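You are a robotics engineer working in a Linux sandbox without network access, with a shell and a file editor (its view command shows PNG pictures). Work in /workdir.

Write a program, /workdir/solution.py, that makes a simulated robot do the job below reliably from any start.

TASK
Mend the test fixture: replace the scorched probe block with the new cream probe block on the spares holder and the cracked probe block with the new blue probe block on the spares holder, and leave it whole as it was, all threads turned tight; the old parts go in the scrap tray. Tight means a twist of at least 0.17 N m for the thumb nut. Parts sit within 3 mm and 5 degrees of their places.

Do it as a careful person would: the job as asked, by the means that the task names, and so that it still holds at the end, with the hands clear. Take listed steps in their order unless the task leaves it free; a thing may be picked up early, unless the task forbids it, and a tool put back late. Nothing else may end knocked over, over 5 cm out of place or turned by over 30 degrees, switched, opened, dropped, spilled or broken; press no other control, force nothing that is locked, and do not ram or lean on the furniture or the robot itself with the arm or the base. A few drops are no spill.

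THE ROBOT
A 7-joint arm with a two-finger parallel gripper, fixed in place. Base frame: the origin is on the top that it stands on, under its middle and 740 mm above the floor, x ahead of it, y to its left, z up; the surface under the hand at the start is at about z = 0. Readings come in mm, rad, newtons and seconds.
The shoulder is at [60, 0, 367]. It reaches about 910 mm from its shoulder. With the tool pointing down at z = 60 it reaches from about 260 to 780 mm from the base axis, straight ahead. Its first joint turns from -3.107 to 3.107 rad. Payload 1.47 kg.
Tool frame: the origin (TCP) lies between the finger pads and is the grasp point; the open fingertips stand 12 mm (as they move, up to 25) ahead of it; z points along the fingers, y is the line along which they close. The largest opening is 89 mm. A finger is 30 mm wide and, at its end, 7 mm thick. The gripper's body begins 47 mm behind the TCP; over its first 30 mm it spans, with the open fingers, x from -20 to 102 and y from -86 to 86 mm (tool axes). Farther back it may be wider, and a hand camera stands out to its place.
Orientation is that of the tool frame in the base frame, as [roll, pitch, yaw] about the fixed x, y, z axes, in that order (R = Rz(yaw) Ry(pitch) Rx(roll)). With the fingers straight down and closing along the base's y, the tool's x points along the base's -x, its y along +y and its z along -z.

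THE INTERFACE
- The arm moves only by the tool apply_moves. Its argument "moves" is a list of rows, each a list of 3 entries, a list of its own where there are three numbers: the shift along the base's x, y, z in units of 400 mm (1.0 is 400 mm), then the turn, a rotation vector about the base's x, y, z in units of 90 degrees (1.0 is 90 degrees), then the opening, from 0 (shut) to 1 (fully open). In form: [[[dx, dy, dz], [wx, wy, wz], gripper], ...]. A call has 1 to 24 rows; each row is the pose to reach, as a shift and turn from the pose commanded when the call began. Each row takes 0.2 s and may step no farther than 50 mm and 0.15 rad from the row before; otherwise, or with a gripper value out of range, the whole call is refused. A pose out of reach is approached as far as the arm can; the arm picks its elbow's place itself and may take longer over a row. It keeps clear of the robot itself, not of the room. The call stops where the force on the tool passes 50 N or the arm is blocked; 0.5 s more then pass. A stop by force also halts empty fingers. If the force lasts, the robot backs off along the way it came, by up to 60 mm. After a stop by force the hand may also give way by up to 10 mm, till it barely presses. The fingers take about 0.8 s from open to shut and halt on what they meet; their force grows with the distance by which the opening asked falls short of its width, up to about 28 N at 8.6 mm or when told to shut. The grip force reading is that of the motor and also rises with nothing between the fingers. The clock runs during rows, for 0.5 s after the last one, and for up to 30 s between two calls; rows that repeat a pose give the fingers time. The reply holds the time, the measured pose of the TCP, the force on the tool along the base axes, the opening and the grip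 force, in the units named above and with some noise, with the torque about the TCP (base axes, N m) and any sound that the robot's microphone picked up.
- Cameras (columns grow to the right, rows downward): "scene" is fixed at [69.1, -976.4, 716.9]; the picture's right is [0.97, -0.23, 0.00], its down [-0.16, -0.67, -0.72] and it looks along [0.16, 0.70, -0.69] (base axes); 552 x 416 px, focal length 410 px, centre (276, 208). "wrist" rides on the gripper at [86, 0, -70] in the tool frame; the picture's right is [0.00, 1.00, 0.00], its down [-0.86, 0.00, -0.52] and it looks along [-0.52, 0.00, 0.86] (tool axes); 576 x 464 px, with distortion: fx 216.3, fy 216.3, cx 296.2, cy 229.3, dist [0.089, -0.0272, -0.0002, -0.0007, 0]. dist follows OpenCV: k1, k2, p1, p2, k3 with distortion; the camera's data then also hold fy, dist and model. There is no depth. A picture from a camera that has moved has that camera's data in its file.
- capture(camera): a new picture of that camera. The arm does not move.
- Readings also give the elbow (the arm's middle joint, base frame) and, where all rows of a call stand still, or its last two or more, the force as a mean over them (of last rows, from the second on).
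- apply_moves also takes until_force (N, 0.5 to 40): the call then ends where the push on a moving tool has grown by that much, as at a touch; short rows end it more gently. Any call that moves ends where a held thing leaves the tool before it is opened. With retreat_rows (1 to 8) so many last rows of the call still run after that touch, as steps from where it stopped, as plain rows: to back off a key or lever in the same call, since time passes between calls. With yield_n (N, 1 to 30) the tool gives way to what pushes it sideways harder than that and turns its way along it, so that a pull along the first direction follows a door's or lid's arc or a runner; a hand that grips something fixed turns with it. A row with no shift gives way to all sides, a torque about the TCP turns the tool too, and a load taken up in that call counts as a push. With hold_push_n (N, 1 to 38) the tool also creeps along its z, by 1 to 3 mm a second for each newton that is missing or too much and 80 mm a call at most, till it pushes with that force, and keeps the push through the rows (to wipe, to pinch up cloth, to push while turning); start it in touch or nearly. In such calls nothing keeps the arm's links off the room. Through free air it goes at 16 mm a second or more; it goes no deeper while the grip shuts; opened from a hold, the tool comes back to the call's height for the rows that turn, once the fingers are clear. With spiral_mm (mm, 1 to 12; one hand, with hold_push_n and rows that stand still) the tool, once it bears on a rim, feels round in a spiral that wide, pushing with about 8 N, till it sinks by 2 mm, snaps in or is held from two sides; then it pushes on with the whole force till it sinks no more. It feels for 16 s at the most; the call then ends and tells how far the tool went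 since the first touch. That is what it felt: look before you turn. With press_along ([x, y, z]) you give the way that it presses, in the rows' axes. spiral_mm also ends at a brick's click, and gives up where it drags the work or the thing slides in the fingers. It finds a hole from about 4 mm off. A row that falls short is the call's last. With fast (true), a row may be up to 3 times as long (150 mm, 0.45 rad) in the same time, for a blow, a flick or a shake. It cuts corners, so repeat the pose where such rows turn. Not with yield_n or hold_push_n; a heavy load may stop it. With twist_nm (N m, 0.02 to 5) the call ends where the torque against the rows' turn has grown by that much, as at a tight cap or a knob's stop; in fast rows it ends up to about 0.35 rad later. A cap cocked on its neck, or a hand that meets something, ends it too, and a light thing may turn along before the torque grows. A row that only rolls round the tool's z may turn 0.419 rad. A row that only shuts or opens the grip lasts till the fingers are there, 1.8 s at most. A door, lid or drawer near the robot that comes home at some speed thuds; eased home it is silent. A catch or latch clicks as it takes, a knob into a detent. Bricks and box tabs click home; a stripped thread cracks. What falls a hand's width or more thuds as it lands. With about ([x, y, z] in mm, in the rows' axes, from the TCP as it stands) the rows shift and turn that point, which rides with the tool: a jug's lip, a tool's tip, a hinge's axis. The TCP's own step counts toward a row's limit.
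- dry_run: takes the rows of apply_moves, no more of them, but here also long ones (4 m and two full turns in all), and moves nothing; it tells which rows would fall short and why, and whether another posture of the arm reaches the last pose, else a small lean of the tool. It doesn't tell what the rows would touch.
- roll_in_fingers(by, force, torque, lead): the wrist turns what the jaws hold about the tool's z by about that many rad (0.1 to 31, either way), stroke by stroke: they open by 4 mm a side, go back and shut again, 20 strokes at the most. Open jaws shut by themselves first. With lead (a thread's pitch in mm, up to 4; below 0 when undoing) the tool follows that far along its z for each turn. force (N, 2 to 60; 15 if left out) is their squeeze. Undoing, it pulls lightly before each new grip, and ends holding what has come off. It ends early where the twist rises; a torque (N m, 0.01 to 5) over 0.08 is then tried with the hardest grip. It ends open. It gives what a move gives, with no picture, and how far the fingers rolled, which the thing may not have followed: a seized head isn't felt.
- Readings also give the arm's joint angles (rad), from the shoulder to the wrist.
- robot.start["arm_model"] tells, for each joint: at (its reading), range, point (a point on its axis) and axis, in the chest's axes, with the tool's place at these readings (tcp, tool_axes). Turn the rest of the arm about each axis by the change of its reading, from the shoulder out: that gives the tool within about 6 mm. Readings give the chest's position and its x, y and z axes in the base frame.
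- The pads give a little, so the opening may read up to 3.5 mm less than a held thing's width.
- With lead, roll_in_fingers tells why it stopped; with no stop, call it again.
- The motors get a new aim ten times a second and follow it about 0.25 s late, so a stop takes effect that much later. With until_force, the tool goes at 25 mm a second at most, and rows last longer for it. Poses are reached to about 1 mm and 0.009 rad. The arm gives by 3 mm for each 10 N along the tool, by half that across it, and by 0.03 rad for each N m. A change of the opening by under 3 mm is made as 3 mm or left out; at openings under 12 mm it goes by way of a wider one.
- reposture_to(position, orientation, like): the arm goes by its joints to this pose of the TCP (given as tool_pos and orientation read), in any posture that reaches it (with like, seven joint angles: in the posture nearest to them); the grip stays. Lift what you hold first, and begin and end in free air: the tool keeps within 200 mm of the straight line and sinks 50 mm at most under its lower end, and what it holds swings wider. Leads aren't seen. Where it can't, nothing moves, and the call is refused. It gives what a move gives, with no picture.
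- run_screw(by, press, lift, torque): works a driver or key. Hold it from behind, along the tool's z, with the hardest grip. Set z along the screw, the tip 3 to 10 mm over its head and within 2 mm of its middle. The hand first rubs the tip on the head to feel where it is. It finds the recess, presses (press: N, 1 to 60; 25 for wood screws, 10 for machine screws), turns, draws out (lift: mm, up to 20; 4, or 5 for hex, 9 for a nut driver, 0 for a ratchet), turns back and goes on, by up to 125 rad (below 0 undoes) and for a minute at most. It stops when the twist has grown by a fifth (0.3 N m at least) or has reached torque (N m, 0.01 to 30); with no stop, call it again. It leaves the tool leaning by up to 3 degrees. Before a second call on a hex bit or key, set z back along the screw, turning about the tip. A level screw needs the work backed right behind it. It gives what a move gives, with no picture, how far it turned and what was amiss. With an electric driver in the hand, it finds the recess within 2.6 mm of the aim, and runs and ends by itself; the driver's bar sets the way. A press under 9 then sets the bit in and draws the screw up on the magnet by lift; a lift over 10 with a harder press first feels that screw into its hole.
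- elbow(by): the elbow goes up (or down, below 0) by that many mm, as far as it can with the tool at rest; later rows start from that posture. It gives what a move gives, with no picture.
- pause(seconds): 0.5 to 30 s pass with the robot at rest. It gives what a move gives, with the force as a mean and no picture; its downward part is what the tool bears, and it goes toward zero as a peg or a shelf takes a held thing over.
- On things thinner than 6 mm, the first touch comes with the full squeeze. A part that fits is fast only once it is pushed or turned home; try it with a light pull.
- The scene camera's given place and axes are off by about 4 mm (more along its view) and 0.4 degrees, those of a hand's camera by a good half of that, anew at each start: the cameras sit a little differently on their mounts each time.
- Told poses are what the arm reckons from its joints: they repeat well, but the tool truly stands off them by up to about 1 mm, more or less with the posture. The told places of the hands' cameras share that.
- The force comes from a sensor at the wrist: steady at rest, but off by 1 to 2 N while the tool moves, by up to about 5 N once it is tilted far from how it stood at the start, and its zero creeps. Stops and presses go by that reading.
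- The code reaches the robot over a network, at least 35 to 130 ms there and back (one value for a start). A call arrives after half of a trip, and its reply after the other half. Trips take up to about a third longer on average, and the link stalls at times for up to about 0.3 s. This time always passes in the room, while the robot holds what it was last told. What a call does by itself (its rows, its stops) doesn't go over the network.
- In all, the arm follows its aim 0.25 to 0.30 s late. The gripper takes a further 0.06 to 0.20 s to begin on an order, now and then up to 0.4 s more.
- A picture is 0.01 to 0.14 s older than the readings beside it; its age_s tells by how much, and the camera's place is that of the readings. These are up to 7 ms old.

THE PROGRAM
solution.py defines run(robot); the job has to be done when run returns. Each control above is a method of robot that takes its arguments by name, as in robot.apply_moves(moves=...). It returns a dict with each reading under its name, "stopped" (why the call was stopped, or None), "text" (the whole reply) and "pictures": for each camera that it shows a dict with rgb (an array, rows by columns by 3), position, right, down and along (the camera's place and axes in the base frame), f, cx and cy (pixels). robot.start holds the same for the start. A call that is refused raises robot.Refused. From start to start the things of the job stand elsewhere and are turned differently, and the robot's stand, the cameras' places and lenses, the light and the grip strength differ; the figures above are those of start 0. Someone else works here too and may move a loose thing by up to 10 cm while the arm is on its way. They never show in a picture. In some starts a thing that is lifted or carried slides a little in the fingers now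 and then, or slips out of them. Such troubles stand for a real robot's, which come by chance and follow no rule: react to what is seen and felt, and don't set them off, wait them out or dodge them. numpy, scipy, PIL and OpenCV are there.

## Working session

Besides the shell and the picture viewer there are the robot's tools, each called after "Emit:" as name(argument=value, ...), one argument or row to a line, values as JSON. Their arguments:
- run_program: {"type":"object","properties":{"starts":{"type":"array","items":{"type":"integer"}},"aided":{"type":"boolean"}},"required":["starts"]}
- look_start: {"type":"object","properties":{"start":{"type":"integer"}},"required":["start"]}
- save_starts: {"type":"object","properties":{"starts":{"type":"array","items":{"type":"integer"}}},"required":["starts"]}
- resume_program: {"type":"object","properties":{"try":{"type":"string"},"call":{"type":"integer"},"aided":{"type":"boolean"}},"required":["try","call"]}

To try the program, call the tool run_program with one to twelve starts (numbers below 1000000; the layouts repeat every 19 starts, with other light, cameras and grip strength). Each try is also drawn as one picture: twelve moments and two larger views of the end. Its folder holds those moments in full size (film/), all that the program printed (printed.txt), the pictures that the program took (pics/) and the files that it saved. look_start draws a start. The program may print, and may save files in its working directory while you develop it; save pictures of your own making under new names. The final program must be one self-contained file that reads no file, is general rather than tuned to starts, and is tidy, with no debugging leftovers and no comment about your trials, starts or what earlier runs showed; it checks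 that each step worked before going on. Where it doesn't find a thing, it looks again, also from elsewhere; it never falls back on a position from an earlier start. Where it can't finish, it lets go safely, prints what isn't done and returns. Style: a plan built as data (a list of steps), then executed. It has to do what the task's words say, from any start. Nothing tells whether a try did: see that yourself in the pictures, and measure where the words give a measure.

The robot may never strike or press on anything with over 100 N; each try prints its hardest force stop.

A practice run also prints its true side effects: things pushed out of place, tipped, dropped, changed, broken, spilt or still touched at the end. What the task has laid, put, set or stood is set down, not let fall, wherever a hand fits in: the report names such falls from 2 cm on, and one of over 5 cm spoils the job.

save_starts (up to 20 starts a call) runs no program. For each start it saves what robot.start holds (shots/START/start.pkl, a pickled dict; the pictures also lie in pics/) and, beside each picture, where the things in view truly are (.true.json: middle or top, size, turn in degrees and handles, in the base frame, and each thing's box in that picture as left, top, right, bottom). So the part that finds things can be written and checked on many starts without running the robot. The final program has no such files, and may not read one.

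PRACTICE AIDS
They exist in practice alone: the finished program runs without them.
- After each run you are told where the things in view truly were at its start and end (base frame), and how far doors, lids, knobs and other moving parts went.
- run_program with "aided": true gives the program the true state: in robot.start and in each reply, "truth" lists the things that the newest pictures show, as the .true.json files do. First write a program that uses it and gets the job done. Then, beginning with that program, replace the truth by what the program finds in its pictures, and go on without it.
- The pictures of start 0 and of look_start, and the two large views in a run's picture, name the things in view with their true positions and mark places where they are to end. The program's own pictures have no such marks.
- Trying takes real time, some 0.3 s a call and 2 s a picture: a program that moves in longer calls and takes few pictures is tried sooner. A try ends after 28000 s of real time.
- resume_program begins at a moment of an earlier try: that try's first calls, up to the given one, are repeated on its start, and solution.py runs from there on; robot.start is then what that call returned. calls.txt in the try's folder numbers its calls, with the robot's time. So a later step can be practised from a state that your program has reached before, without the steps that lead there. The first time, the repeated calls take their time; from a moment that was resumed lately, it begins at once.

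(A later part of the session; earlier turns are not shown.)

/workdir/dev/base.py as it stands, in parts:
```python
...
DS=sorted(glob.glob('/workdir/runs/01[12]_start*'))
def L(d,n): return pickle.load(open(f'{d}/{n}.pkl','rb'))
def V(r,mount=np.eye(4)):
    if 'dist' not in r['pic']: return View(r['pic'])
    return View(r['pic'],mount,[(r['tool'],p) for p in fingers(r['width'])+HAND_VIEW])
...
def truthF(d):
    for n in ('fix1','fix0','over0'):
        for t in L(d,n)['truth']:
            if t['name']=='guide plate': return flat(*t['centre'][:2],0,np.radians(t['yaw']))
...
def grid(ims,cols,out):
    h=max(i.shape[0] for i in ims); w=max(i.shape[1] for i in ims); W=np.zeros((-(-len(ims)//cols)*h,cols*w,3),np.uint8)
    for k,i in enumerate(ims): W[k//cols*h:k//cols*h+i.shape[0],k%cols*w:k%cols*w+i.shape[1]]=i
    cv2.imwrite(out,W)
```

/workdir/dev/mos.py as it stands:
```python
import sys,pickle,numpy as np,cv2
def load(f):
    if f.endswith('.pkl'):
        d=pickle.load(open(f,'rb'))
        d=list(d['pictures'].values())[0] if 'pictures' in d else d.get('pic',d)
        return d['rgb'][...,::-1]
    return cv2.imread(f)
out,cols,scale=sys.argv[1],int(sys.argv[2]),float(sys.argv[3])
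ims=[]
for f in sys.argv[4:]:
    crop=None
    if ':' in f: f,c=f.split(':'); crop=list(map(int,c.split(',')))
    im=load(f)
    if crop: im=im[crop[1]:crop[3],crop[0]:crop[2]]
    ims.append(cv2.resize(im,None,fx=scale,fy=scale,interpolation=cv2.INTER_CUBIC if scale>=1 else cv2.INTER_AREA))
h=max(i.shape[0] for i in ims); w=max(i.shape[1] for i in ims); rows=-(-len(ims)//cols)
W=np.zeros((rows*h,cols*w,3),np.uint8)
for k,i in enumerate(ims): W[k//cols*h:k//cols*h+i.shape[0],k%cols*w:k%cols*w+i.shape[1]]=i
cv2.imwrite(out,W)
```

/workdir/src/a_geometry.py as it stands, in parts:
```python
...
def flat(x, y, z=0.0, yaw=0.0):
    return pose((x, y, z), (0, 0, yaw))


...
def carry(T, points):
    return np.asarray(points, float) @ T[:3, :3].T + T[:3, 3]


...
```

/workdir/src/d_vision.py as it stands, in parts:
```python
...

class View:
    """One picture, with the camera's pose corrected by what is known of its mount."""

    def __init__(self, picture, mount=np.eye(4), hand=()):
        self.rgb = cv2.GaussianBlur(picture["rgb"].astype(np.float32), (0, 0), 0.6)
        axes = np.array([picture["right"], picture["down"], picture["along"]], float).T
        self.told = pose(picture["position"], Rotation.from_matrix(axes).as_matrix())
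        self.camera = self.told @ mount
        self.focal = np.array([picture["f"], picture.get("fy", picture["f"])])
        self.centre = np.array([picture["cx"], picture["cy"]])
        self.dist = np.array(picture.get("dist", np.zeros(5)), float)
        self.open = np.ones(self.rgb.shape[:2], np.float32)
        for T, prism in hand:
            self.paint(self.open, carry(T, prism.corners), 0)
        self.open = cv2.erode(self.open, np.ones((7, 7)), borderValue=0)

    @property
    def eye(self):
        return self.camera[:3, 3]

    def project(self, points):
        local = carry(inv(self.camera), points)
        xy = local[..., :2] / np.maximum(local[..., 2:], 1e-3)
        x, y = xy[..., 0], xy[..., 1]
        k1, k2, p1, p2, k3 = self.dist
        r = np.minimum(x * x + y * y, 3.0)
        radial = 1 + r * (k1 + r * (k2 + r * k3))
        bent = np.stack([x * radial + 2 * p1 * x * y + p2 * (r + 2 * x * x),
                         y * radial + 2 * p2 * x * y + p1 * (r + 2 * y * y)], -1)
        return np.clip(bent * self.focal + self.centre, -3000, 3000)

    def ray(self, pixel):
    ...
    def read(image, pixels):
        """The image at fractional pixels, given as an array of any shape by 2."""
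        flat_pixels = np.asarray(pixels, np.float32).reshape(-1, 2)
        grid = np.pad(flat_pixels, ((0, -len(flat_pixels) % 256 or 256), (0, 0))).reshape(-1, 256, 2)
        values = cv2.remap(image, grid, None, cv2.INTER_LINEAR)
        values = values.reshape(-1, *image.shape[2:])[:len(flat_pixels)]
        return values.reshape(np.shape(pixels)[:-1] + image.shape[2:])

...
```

View /workdir/pics/a.png

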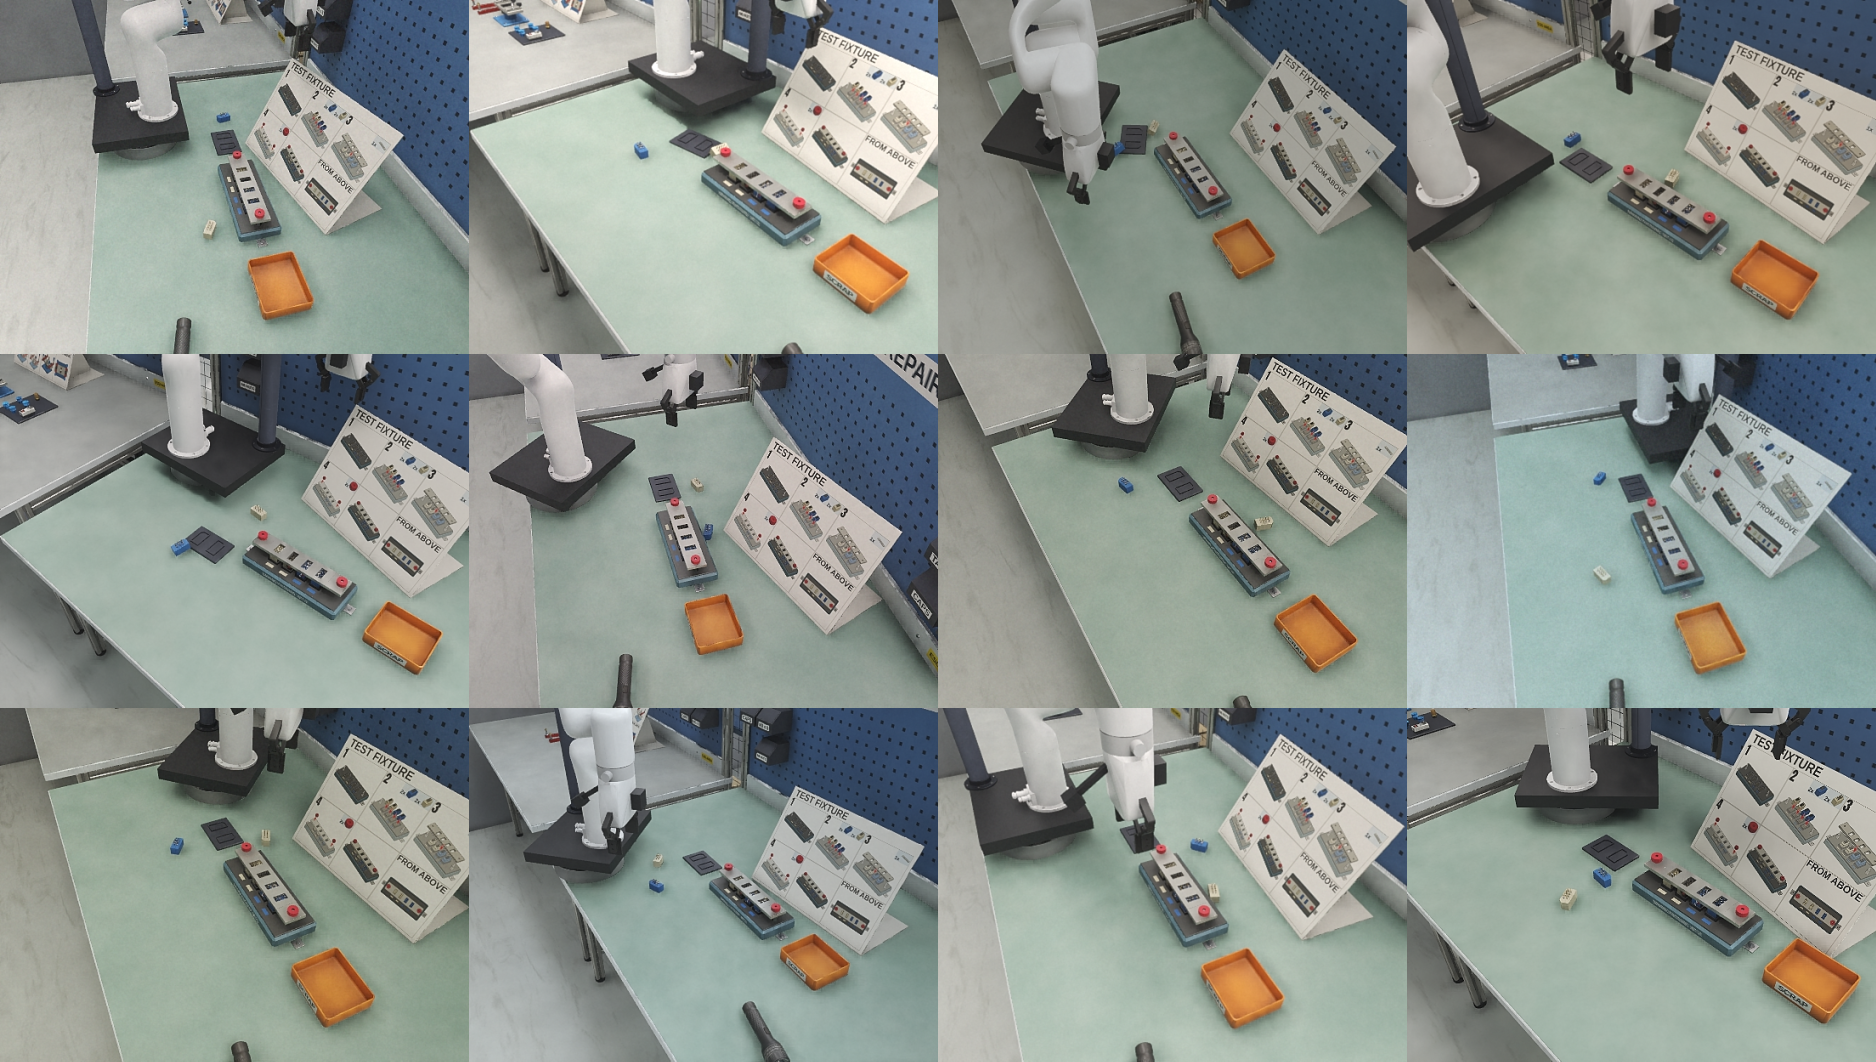

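View /workdir/pics/b.png

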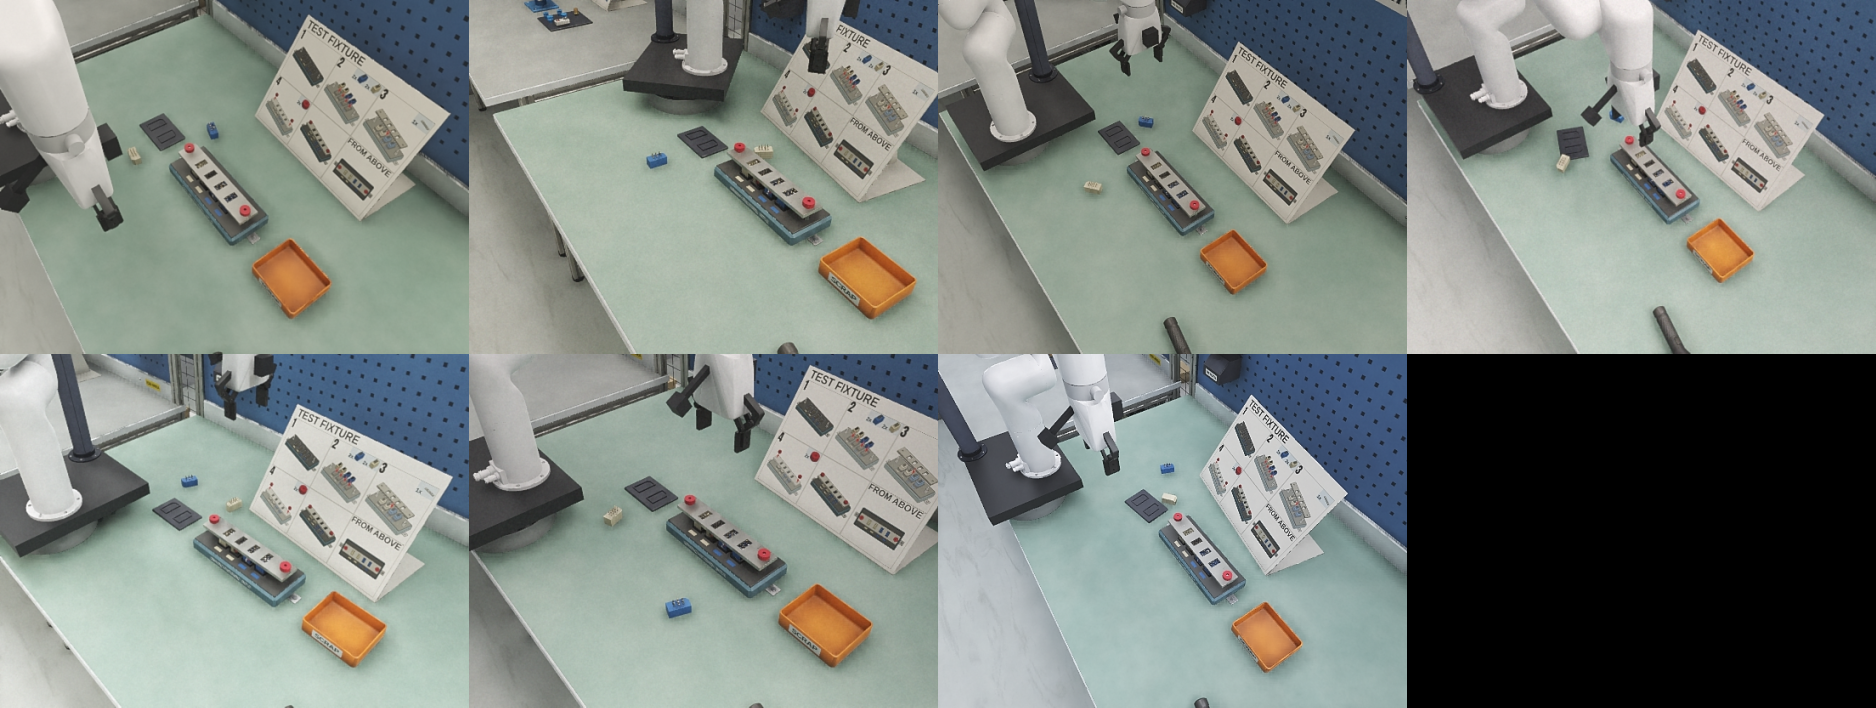

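```bash
cd /workdir && d=runs/011_start2; python dev/mos.py pics/a.png 4 0.82 $d/over0.pkl $d/over1.pkl $d/fix0.pkl $d/fix1.pkl $d/cream0.pkl $d/cream1.pkl $d/cream2.pkl $d/cream3.pkl $d/blue0.pkl $d/blue1.pkl $d/blue2.pkl $d/blue3.pkl; ls runs/01[12]*; ls runs/00[3-9]*
```

```text
runs/011_start1:
blue0.pkl
blue1.pkl
blue2.pkl
blue3.pkl
blue4.pkl
calls.txt
cream0.pkl
cream1.pkl
cream2.pkl
cream3.pkl
cream4.pkl
film
film.png
fix0.pkl
fix1.pkl
fix2.pkl
fix3.pkl
over0.pkl
over1.pkl
pics
printed.txt
scene1.pkl
solution.py

runs/011_start18:
blue0.pkl
blue1.pkl
blue2.pkl
blue3.pkl
blue4.pkl
calls.txt
cream0.pkl
cream1.pkl
cream2.pkl
cream3.pkl
cream4.pkl
film
film.png
fix0.pkl
fix1.pkl
fix2.pkl
fix3.pkl
over0.pkl
over1.pkl
pics
printed.txt
scene1.pkl
solution.py

runs/011_start2:
blue0.pkl
blue1.pkl
blue2.pkl
blue3.pkl
blue4.pkl
calls.txt
cream0.pkl
cream1.pkl
cream2.pkl
cream3.pkl
cream4.pkl
film
film.png
fix0.pkl
fix1.pkl
fix2.pkl
fix3.pkl
over0.pkl
over1.pkl
pics
printed.txt
scene1.pkl
solution.py

runs/011_start7:
blue0.pkl
blue1.pkl
blue2.pkl
blue3.pkl
blue4.pkl
calls.txt
cream0.pkl
cream1.pkl
cream2.pkl
cream3.pkl
cream4.pkl
film
film.png
fix0.pkl
fix1.pkl
fix2.pkl
fix3.pkl
over0.pkl
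over1.pkl
pics
printed.txt
scene1.pkl
solution.py

runs/012_start10:
blue0.pkl
blue1.pkl
blue2.pkl
blue3.pkl
blue4.pkl
calls.txt
cream0.pkl
cream1.pkl
cream2.pkl
cream3.pkl
cream4.pkl
film
film.png
fix0.pkl
fix1.pkl
fix2.pkl
fix3.pkl
over0.pkl
over1.pkl
pics
printed.txt
scene1.pkl
solution.py

runs/012_start11:
blue0.pkl
blue1.pkl
blue2.pkl
blue3.pkl
blue4.pkl
calls.txt
cream0.pkl
cream1.pkl
cream2.pkl
cream3.pkl
cream4.pkl
film
film.png
fix0.pkl
fix1.pkl
fix2.pkl
fix3.pkl
over0.pkl
over1.pkl
pics
printed.txt
scene1.pkl
solution.py

runs/012_start15:
blue0.pkl
blue1.pkl
blue2.pkl
blue3.pkl
blue4.pkl
calls.txt
cream0.pkl
cream1.pkl
cream2.pkl
cream3.pkl
cream4.pkl
film
film.png
fix0.pkl
fix1.pkl
fix2.pkl
fix3.pkl
over0.pkl
over1.pkl
pics
printed.txt
scene1.pkl
solution.py

runs/012_start3:
blue0.pkl
blue1.pkl
blue2.pkl
blue3.pkl
blue4.pkl
calls.txt
cream0.pkl
cream1.pkl
cream2.pkl
cream3.pkl
cream4.pkl
film
film.png
fix0.pkl
fix1.pkl
fix2.pkl
fix3.pkl
over0.pkl
over1.pkl
pics
printed.txt
scene1.pkl
solution.py

runs/012_start4:
blue0.pkl
blue1.pkl
blue2.pkl
blue3.pkl
blue4.pkl
calls.txt
cream0.pkl
cream1.pkl
cream2.pkl
cream3.pkl
cream4.pkl
film
film.png
fix0.pkl
fix1.pkl
fix2.pkl
fix3.pkl
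over0.pkl
over1.pkl
pics
printed.txt
scene1.pkl
solution.py

runs/012_start5:
blue0.pkl
blue1.pkl
blue2.pkl
blue3.pkl
blue4.pkl
calls.txt
cream0.pkl
cream1.pkl
cream2.pkl
cream3.pkl
cream4.pkl
film
film.png
fix0.pkl
fix1.pkl
fix2.pkl
fix3.pkl
over0.pkl
over1.pkl
pics
printed.txt
scene1.pkl
solution.py
runs/003_start0:
b0.pkl
b1.pkl
b2.pkl
calls.txt
f0.pkl
f1.pkl
f2.pkl
f3.pkl
f4.pkl
film
film.png
leaf0.pkl
leaf1.pkl
leaf2.pkl
leaf3.pkl
pics
printed.txt
shut.pkl
solution.py

runs/004_start0:
calls.txt
film
film.png
n0.pkl
n1.pkl
n2.pkl
pics
printed.txt
solution.py
w0.pkl
w12.pkl
w24.pkl
w32.pkl
w44.pkl
w50.pkl
w58.pkl
w70.pkl
w88.pkl

runs/005_start0:
calls.txt
film
film.png
held238.pkl
held462.pkl
n2.pkl
nut238.pkl
nut462.pkl
o0.pkl
o1.pkl
p0.pkl
p1.pkl
p2.pkl
p3.pkl
p4.pkl
p5.pkl
pics
printed.txt
s0.pkl
s1.pkl
sc.pkl
solution.py

runs/006_start0:
calls.txt
e0.pkl
e1.pkl
e2.pkl
film
film.png
g_cracked.pkl
g_scorched.pkl
h_cracked.pkl
h_new.pkl
h_new2.pkl
h_scorched.pkl
pics
printed.txt
solution.py
t_cracked.pkl
t_scorched.pkl
x.pkl

runs/007_start0:
calls.txt
film
film.png
n2.pkl
pics
pl.pkl
printed.txt
solution.py
x.pkl

runs/008_start0:
calls.txt
film
film.png
pics
printed.txt
solution.py

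runs/009_start0:
calls.txt
film
film.png
pics
pl.pkl
pl0.pkl
printed.txt
solution.py
x.pkl
```

View /workdir/pics/a.png

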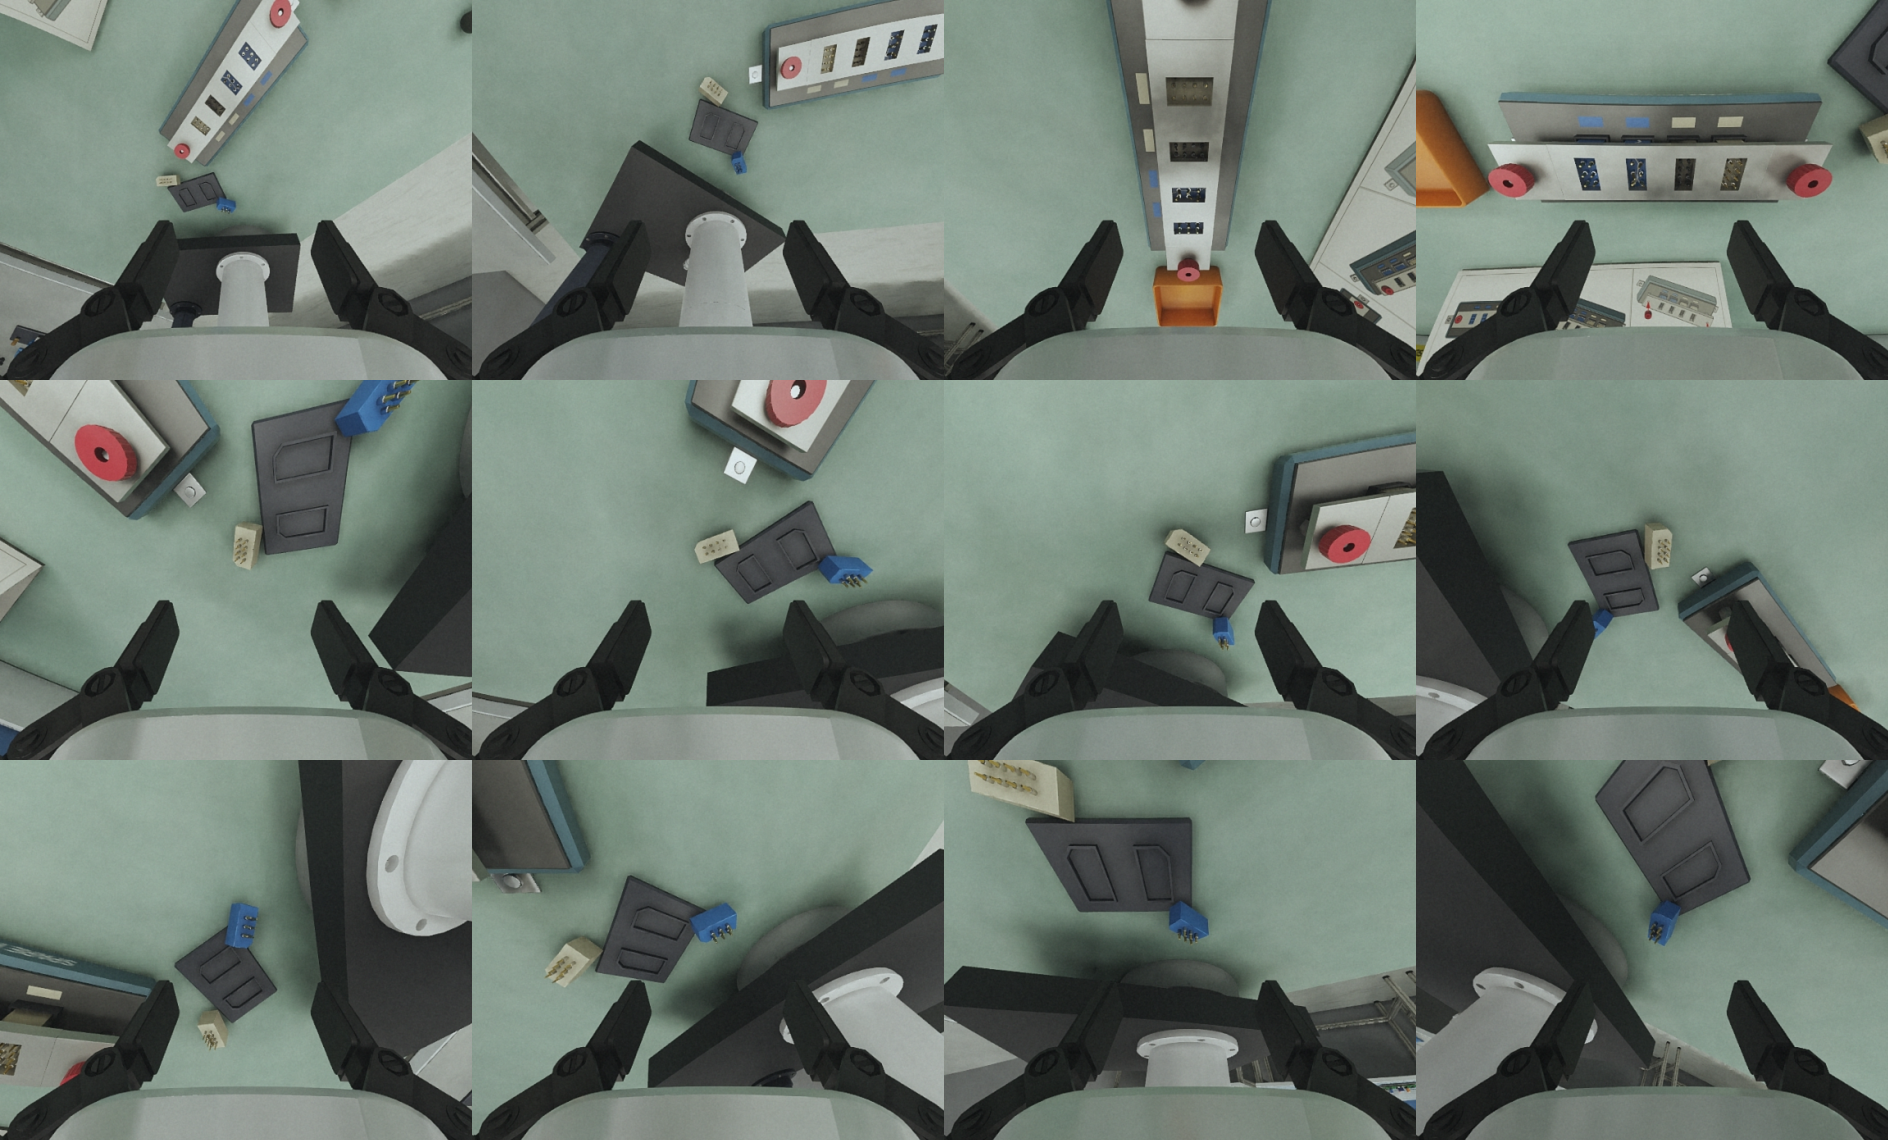

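```bash
cd /workdir && python dev/mos.py pics/a.png 4 0.8 runs/005_start0/{held238,nut238,o0,o1,p1,p3}.pkl runs/006_start0/{e0,e1,g_cracked,h_cracked,h_new,t_scorched}.pkl
```

```text
(no output)
```

View /workdir/pics/a.png

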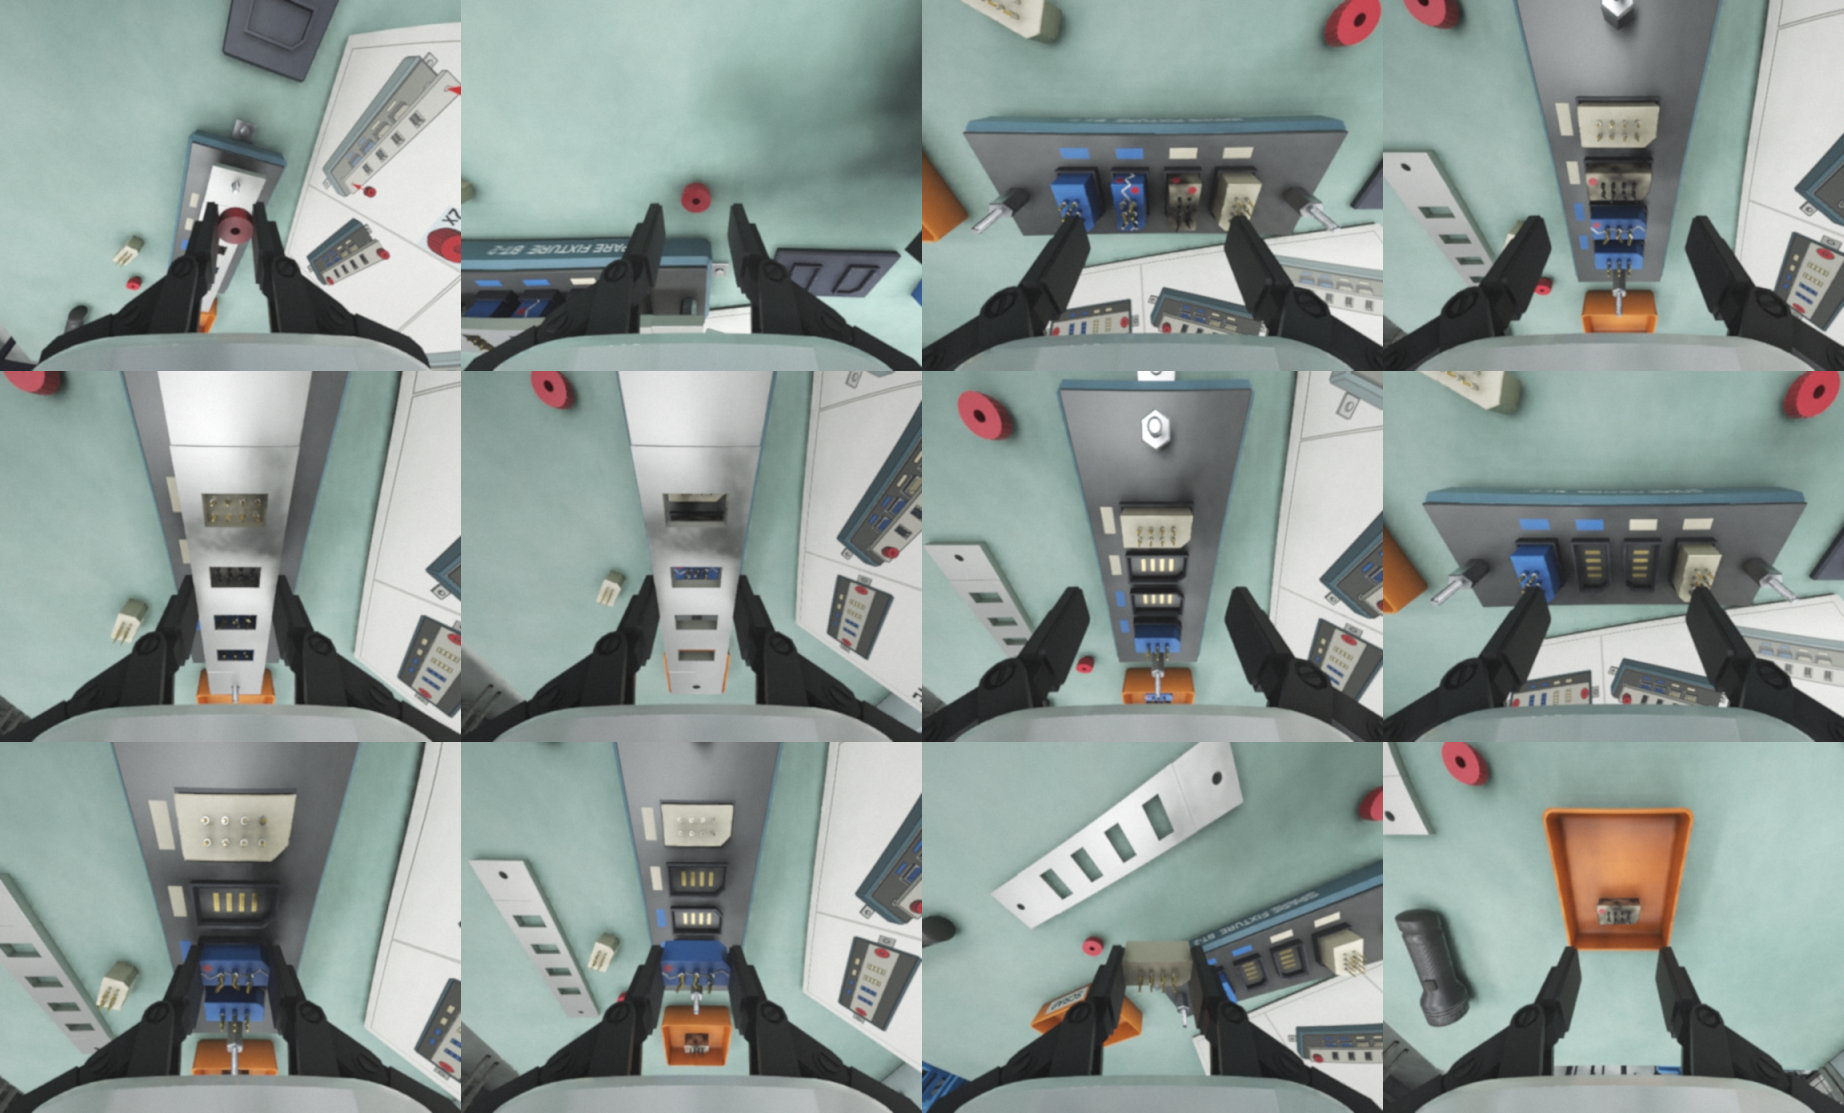

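```bash
cd /workdir && cat > dev/t4.py <<'EOF'
exec(open('dev/base.py').read())
def chroma(rgb):
    l=np.log(rgb+4.0); return np.stack([l[...,0]-l[...,1],l[...,2]-l[...,1],l.mean(-1)],-1)
def matcol(v):
    c=chroma(v.rgb); m=(v.open>0)&(c[...,0]+c[...,1]<-0.13)&(c[...,0]<-0.07)&(c[...,0]>-0.4)&(c[...,1]<0.06)&(c[...,2]>4.2)
    return np.median(c[m],0),m.mean()
for i in range(19):
    s=pickle.load(open(f'shots/{i}/start.pkl','rb')); v=View(s['pictures']['scene']); t=json.load(open(f'shots/{i}/pics/000_scene.true.json'))['things']
    m,fr=matcol(v); c=chroma(v.rgb)-m; out=[]
    def at(p): return View.read(c.astype(np.float32),v.project(np.array(p,float)[None]))[0]
    d={x['name']+('L' if x.get('centre',[0,0,99])[2]<30 else ''):x for x in t}
    F=flat(*d['guide plate']['centre'][:2],0,np.radians(d['guide plate']['yaw']))
    def best(x,key):
        if x is None: return np.zeros(3)
        b=x['box']; p=c[max(b[1]-3,0):b[3]+3,max(b[0]-3,0):b[2]+3].reshape(-1,3); k=key(p); return np.median(p[k>np.percentile(k,80)],0)
    print(i,m,round(fr,2),'cr',best(d.get('cream probe blockL'),lambda p:p[:,0]-p[:,1]),'bl',best(d.get('blue probe blockL'),lambda p:p[:,1]),'nut',best(d['thumb nut'],lambda p:p[:,0]),'tray',at(carry(F,(270,0,4))),'pl',at(carry(F,(85,0,64))),'leaf',best(d.get('leaflet'),lambda p:p[:,2]))
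for d in DS:
    for n in ('cream1','fix1'):
        r=L(d,n); v=V(r); m,fr=matcol(v); c=(chroma(v.rgb)-m).astype(np.float32); F=truthF(d)
        def at(p): return View.read(c,v.project(np.array(p,float)[None]))[0]
        if n=='fix1': print('   ',m,round(fr,2),'plate',at(carry(F,(85,0,64))),at(carry(F,(0,0,64))),'deck',at(carry(F,(90,-40,34))),'tab',at(carry(F,(-20,-36,34))),at(carry(F,(20,-36,34))),'nut',at(carry(F,(104,0,79))))
        else:
            t=[x for x in r['truth'] if x['name']=='cream probe block' and x['centre'][2]<30][0]; T=flat(*t['centre'][:2],0,np.radians(t['yaw']))
            print(d[-8:],m,round(fr,2),'cream',at(carry(T,(0,18,21))),at(carry(T,(0,-18,21))),at(carry(T,(11,0,10))),at(carry(T,(-11,0,10))))
EOF
python dev/t4.py
```

```text
0 [-0.11 -0.07  5.1 ] 0.36 cr [ 0.15 -0.06  0.03] bl [-0.31  0.46 -0.82] nut [ 0.98  0.16 -0.33] tray [ 0.48 -0.52 -0.13] pl [0.25 0.04 0.1 ] leaf [0.14 0.03 0.21]
1 [-0.08 -0.07  5.3 ] 0.24 cr [ 0.94  0.11 -0.42] bl [-0.29  0.38 -0.67] nut [ 1.07  0.19 -0.44] tray [ 0.45 -0.69 -0.26] pl [ 0.59  0.04 -0.6 ] leaf [0.11 0.03 0.19]
2 [-0.1  -0.09  4.91] 0.4 cr [ 0.14 -0.09 -0.07] bl [-0.33  0.46 -0.55] nut [ 0.97  0.13 -0.4 ] tray [ 0.5  -0.6  -0.22] pl [ 0.6   0.06 -0.23] leaf [0. 0. 0.]
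3 [-0.08 -0.1   5.05] 0.34 cr [ 0.13 -0.1  -0.19] bl [-0.25  0.43 -0.82] nut [ 1.12  0.17 -0.49] tray [ 0.56 -0.68 -0.29] pl [ 0.13  0.02 -0.03] leaf [0. 0. 0.]
4 [-0.09 -0.06  5.16] 0.37 cr [ 0.11 -0.09 -0.17] bl [-0.35  0.42 -0.64] nut [ 0.95  0.16 -0.39] tray [ 0.44 -0.65 -0.23] pl [0.11 0.03 0.03] leaf [0.11 0.02 0.11]
5 [-0.09 -0.06  5.03] 0.21 cr [ 0.13 -0.08 -0.21] bl [-0.17  0.4  -0.59] nut [ 0.89  0.15 -0.27] tray [ 0.47 -0.48 -0.15] pl [0.14 0.04 0.21] leaf [0. 0. 0.]
6 [-0.09 -0.09  5.06] 0.43 cr [ 0.13 -0.11 -0.23] bl [-0.3   0.41 -0.68] nut [ 0.94  0.15 -0.34] tray [ 0.49 -0.65 -0.24] pl [0.11 0.02 0.06] leaf [0.12 0.03 0.18]
7 [-0.17 -0.03  5.15] 0.42 cr [ 0.12 -0.06 -0.03] bl [-0.32  0.39 -0.54] nut [ 0.97  0.14 -0.44] tray [ 0.44 -0.56 -0.2 ] pl [0.2  0.03 0.02] leaf [0.11 0.03 0.13]
8 [-0.11 -0.1   5.06] 0.46 cr [ 0.14 -0.11 -0.26] bl [-0.32  0.44 -0.63] nut [ 1.08  0.16 -0.47] tray [ 0.51 -0.68 -0.28] pl [0.12 0.03 0.02] leaf [0.11 0.03 0.15]
9 [-0.13 -0.04  5.09] 0.32 cr [ 0.13 -0.09 -0.16] bl [-0.3   0.44 -0.72] nut [ 0.95  0.13 -0.52] tray [ 0.5  -0.58 -0.23] pl [0.12 0.04 0.12] leaf [0. 0. 0.]
10 [-0.1  -0.07  5.18] 0.44 cr [ 0.13 -0.08 -0.13] bl [-0.31  0.44 -0.77] nut [ 0.95  0.15 -0.38] tray [ 0.47 -0.63 -0.21] pl [0.12 0.03 0.05] leaf [0. 0. 0.]
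11 [-0.1  -0.07  5.14] 0.45 cr [ 0.12 -0.11 -0.16] bl [-0.33  0.43 -0.68] nut [ 1.08  0.17 -0.47] tray [ 0.52 -0.69 -0.29] pl [ 0.11  0.03 -0.01] leaf [0.12 0.02 0.12]
12 [-0.11 -0.11  5.02] 0.51 cr [ 0.16 -0.07 -0.02] bl [-0.21  0.41 -0.54] nut [ 0.96  0.15 -0.3 ] tray [ 0.52 -0.52 -0.13] pl [0.14 0.04 0.14] leaf [0. 0. 0.]
13 [-0.08 -0.09  5.16] 0.34 cr [ 0.12 -0.13 -0.37] bl [-0.36  0.44 -0.69] nut [ 1.03  0.16 -0.55] tray [ 0.44 -0.67 -0.28] pl [ 0.34  0.05 -0.12] leaf [0.11 0.03 0.06]
14 [-0.1 -0.1  5. ] 0.43 cr [ 0.13 -0.1  -0.2 ] bl [-0.26  0.44 -0.82] nut [ 1.    0.14 -0.41] tray [ 0.53 -0.6  -0.22] pl [0.13 0.02 0.05] leaf [0.13 0.03 0.17]
15 [-0.08 -0.07  5.14] 0.24 cr [ 0.14 -0.05  0.02] bl [-0.21  0.32 -0.71] nut [ 0.98  0.15 -0.37] tray [ 0.45 -0.66 -0.2 ] pl [0.1  0.02 0.04] leaf [0.12 0.03 0.18]
16 [-0.1  -0.06  5.25] 0.39 cr [ 0.11 -0.11 -0.24] bl [-0.31  0.42 -0.83] nut [ 0.96  0.15 -0.47] tray [ 0.44 -0.66 -0.23] pl [ 0.13  0.02 -0.01] leaf [0.11 0.03 0.13]
17 [-0.1  -0.06  5.1 ] 0.48 cr [ 0.12 -0.11 -0.17] bl [-0.33  0.45 -0.64] nut [ 1.04  0.16 -0.45] tray [ 0.51 -0.68 -0.28] pl [ 0.11  0.04 -0.1 ] leaf [0.12 0.03 0.15]
18 [-0.14 -0.02  5.17] 0.38 cr [ 0.14 -0.06 -0.05] bl [-0.33  0.46 -0.65] nut [ 0.95  0.17 -0.32] tray [ 0.49 -0.52 -0.17] pl [0.13 0.02 0.12] leaf [0. 0. 0.]
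1_start1 [-0.11 -0.07  5.07] 0.43 cream [ 0.12 -0.05  0.12] [ 0.12 -0.01  0.22] [ 0.11 -0.02  0.11] [ 0.13 -0.05  0.05]
    [-0.1  -0.07  5.07] 0.46 plate [0.11 0.05 0.17] [ 0.11  0.03 -0.08] deck [ 0.11  0.04 -0.06] tab [ 0.12 -0.03  0.12] [-0.14  0.31 -0.2 ] nut [ 0.76  0.13 -0.23]
_start18 [-0.16  0.    5.03] 0.4 cream [ 0.17 -0.03  0.3 ] [ 0.14 -0.12 -0.12] [ 0.1   0.   -0.21] [ 0.18 -0.03  0.31]
    [-0.16  0.    5.09] 0.21 plate [0.16 0.02 0.4 ] [0.14 0.03 0.03] deck [0.16 0.05 0.14] tab [ 0.18 -0.05  0.14] [-0.14  0.37 -0.23] nut [ 0.8   0.08 -0.74]
1_start2 [-0.14 -0.09  4.99] 0.6 cream [ 0.12 -0.03  0.14] [ 0.12 -0.04  0.14] [-0.02 -0.05 -0.42] [ 0.15 -0.06 -0.04]
    [-0.13 -0.09  5.04] 0.48 plate [0.11 0.04 0.14] [ 0.12  0.02 -0.04] deck [ 0.11  0.02 -0.1 ] tab [ 0.13 -0.06  0.05] [-0.16  0.36 -0.21] nut [ 0.82  0.13 -0.24]
1_start7 [-0.1  -0.06  5.16] 0.65 cream [ 0.11 -0.05 -0.01] [ 0.11 -0.04  0.05] [ 0.07 -0.12 -0.27] [ 0.15 -0.13 -0.23]
    [-0.11 -0.07  5.01] 0.44 plate [0.1  0.04 0.15] [ 0.1   0.02 -0.08] deck [ 0.1   0.03 -0.11] tab [ 0.12 -0.03  0.13] [-0.17  0.33 -0.22] nut [ 0.75  0.13 -0.23]
_start10 [-0.14 -0.05  5.2 ] 0.38 cream [ 0.14 -0.05  0.11] [ 0.14 -0.04  0.16] [ 0.11 -0.03  0.07] [ 0.13 -0.05  0.05]
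    [-0.13 -0.04  5.19] 0.47 plate [0.12 0.04 0.24] [ 0.11  0.03 -0.01] deck [0.11 0.04 0.01] tab [ 0.13 -0.05  0.07] [-0.17  0.34 -0.25] nut [ 0.71  0.11 -0.15]
_start11 [-0.09 -0.1   5.01] 0.6 cream [ 0.13 -0.02  0.21] [ 0.14 -0.05  0.03] [ 0.08 -0.11 -0.46] [ 0.14 -0.06  0.01]
    [-0.1  -0.1   4.95] 0.38 plate [0.13 0.04 0.28] [ 0.14  0.03 -0.  ] deck [ 0.14  0.04 -0.01] tab [ 0.15 -0.03  0.19] [-0.2   0.41 -0.21] nut [ 0.87  0.14 -0.13]
_start15 [-0.11 -0.07  5.23] 0.59 cream [ 0.11 -0.02  0.15] [ 0.13 -0.08 -0.  ] [ 0.06 -0.05 -0.39] [ 0.11 -0.02  0.11]
    [-0.12 -0.07  5.19] 0.47 plate [0.11 0.04 0.26] [ 0.1   0.02 -0.04] deck [0.11 0.04 0.1 ] tab [ 0.12 -0.04  0.12] [-0.18  0.32 -0.2 ] nut [ 0.56  0.09 -0.04]
2_start3 [-0.08 -0.14  4.91] 0.28 cream [ 0.15 -0.02  0.26] [ 0.14 -0.    0.3 ] [ 0.15 -0.12 -0.09] [ 0.17 -0.07  0.14]
    [-0.08 -0.13  4.95] 0.24 plate [0.12 0.07 0.37] [ 0.14  0.04 -0.02] deck [0.13 0.04 0.07] tab [ 0.17 -0.05  0.12] [-0.14  0.41 -0.26] nut [ 0.81  0.12 -0.15]
2_start4 [-0.09 -0.08  4.87] 0.39 cream [ 0.16 -0.06  0.08] [ 0.15 -0.03  0.25] [ 0.16 -0.06  0.06] [ 0.08 -0.11 -0.32]
    [-0.09 -0.08  4.88] 0.25 plate [0.14 0.04 0.34] [0.14 0.04 0.18] deck [0.14 0.05 0.1 ] tab [ 0.16 -0.03  0.28] [-0.18  0.37 -0.1 ] nut [ 0.78  0.13 -0.06]
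2_start5 [-0.14 -0.04  5.02] 0.66 cream [ 0.15 -0.04  0.19] [ 0.15 -0.04  0.21] [ 0.15 -0.04  0.19] [ 0.05 -0.04 -0.35]
    [-0.13 -0.04  5.13] 0.42 plate [0.13 0.03 0.3 ] [ 0.13  0.03 -0.  ] deck [0.12 0.04 0.06] tab [ 0.15 -0.04  0.11] [-0.16  0.35 -0.24] nut [ 0.69  0.11 -0.11]
```

```bash
cd /workdir && python - <<'EOF'
s=open('src/d_vision.py').read()
s=s.replace('''class View:
    """One picture''','''# Ranges of log(red/green), log(blue/green) and log brightness, each less that of the mat.
COLOURS = {"mat": ((-0.2, 0.06), (-0.12, 0.09), (-1.0, 0.6)),
           "cream": ((0.05, 0.3), (-0.4, 0.005), (-1.0, 1.0)),
           "blue": ((-2.0, 0.02), (0.2, 2.0), (-2.0, 0.6)),
           "red": ((0.36, 3.0), (-0.08, 0.5), (-2.0, 0.6)),
           "orange": ((0.28, 1.5), (-3.0, -0.25), (-1.5, 0.6)),
           "pale": ((0.06, 0.25), (-0.02, 0.12), (-0.45, 1.0))}


class View:
    """One picture''')
s=s.replace('''        self.open = cv2.erode(self.open, np.ones((7, 7)), borderValue=0)
''','''        self.open = cv2.erode(self.open, np.ones((7, 7)), borderValue=0)
        logs = np.log(cv2.GaussianBlur(self.rgb, (0, 0), 0.6) + 4)
        tones = np.dstack([logs[..., 0] - logs[..., 1], logs[..., 2] - logs[..., 1], logs.mean(2)])
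        red, blue, bright = cv2.split(tones)
        green = (red + blue < -0.12) & (red > -0.35) & (red < -0.03) & (blue > -0.22) & (bright > 4.2)
        green &= self.open > 0
        self.tones = tones - (np.median(tones[green], 0) if green.mean() > 0.02 else (-0.11, -0.07, 5.1))
        self.fields = {}

    def field(self, colour):
        """How much each pixel is of a colour, from 0 to 1."""
        if colour not in self.fields:
            low, high = np.array(COLOURS[colour]).T
            inside = np.minimum(self.tones - low, high - self.tones) / (0.05, 0.04, 0.2)
            self.fields[colour] = np.clip(0.5 + inside.min(2), 0, 1).astype(np.float32) * self.open
        return self.fields[colour]
''')
open('src/d_vision.py','w').write(s)
EOF
cat >> dev/base.py <<'EOF'
def classes(v):
    col=dict(mat=(0,120,0),cream=(0,255,255),blue=(255,80,0),red=(0,0,255),orange=(0,128,255),pale=(200,200,200))
    im=np.zeros(v.rgb.shape,np.float32)
    for k in ('mat','pale','blue','red','orange','cream'): f=v.field(k)[...,None]; im=im*(1-f)+f*np.array(col[k])
    return im.astype(np.uint8)
def S(i,cam='scene'): return pickle.load(open(f'/workdir/shots/{i}/start.pkl','rb'))['pictures'][cam]
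def ST(i): return json.load(open(f'/workdir/shots/{i}/pics/000_scene.true.json'))['things']
EOF
cat > dev/t5.py <<'EOF'
exec(open('dev/base.py').read())
ims=[classes(View(S(i))) for i in (0,3,7,18)]+[classes(V(L(d,n))) for d,n in zip(DS,['cream1','cream1','cream2','fix1','cream0','over0','blue1','cream3'])]
grid([cv2.resize(i,None,fx=0.8,fy=0.8,interpolation=cv2.INTER_AREA) for i in ims],4,'pics/a.png')
EOF
python dev/t5.py
```

```text
(no output)
```

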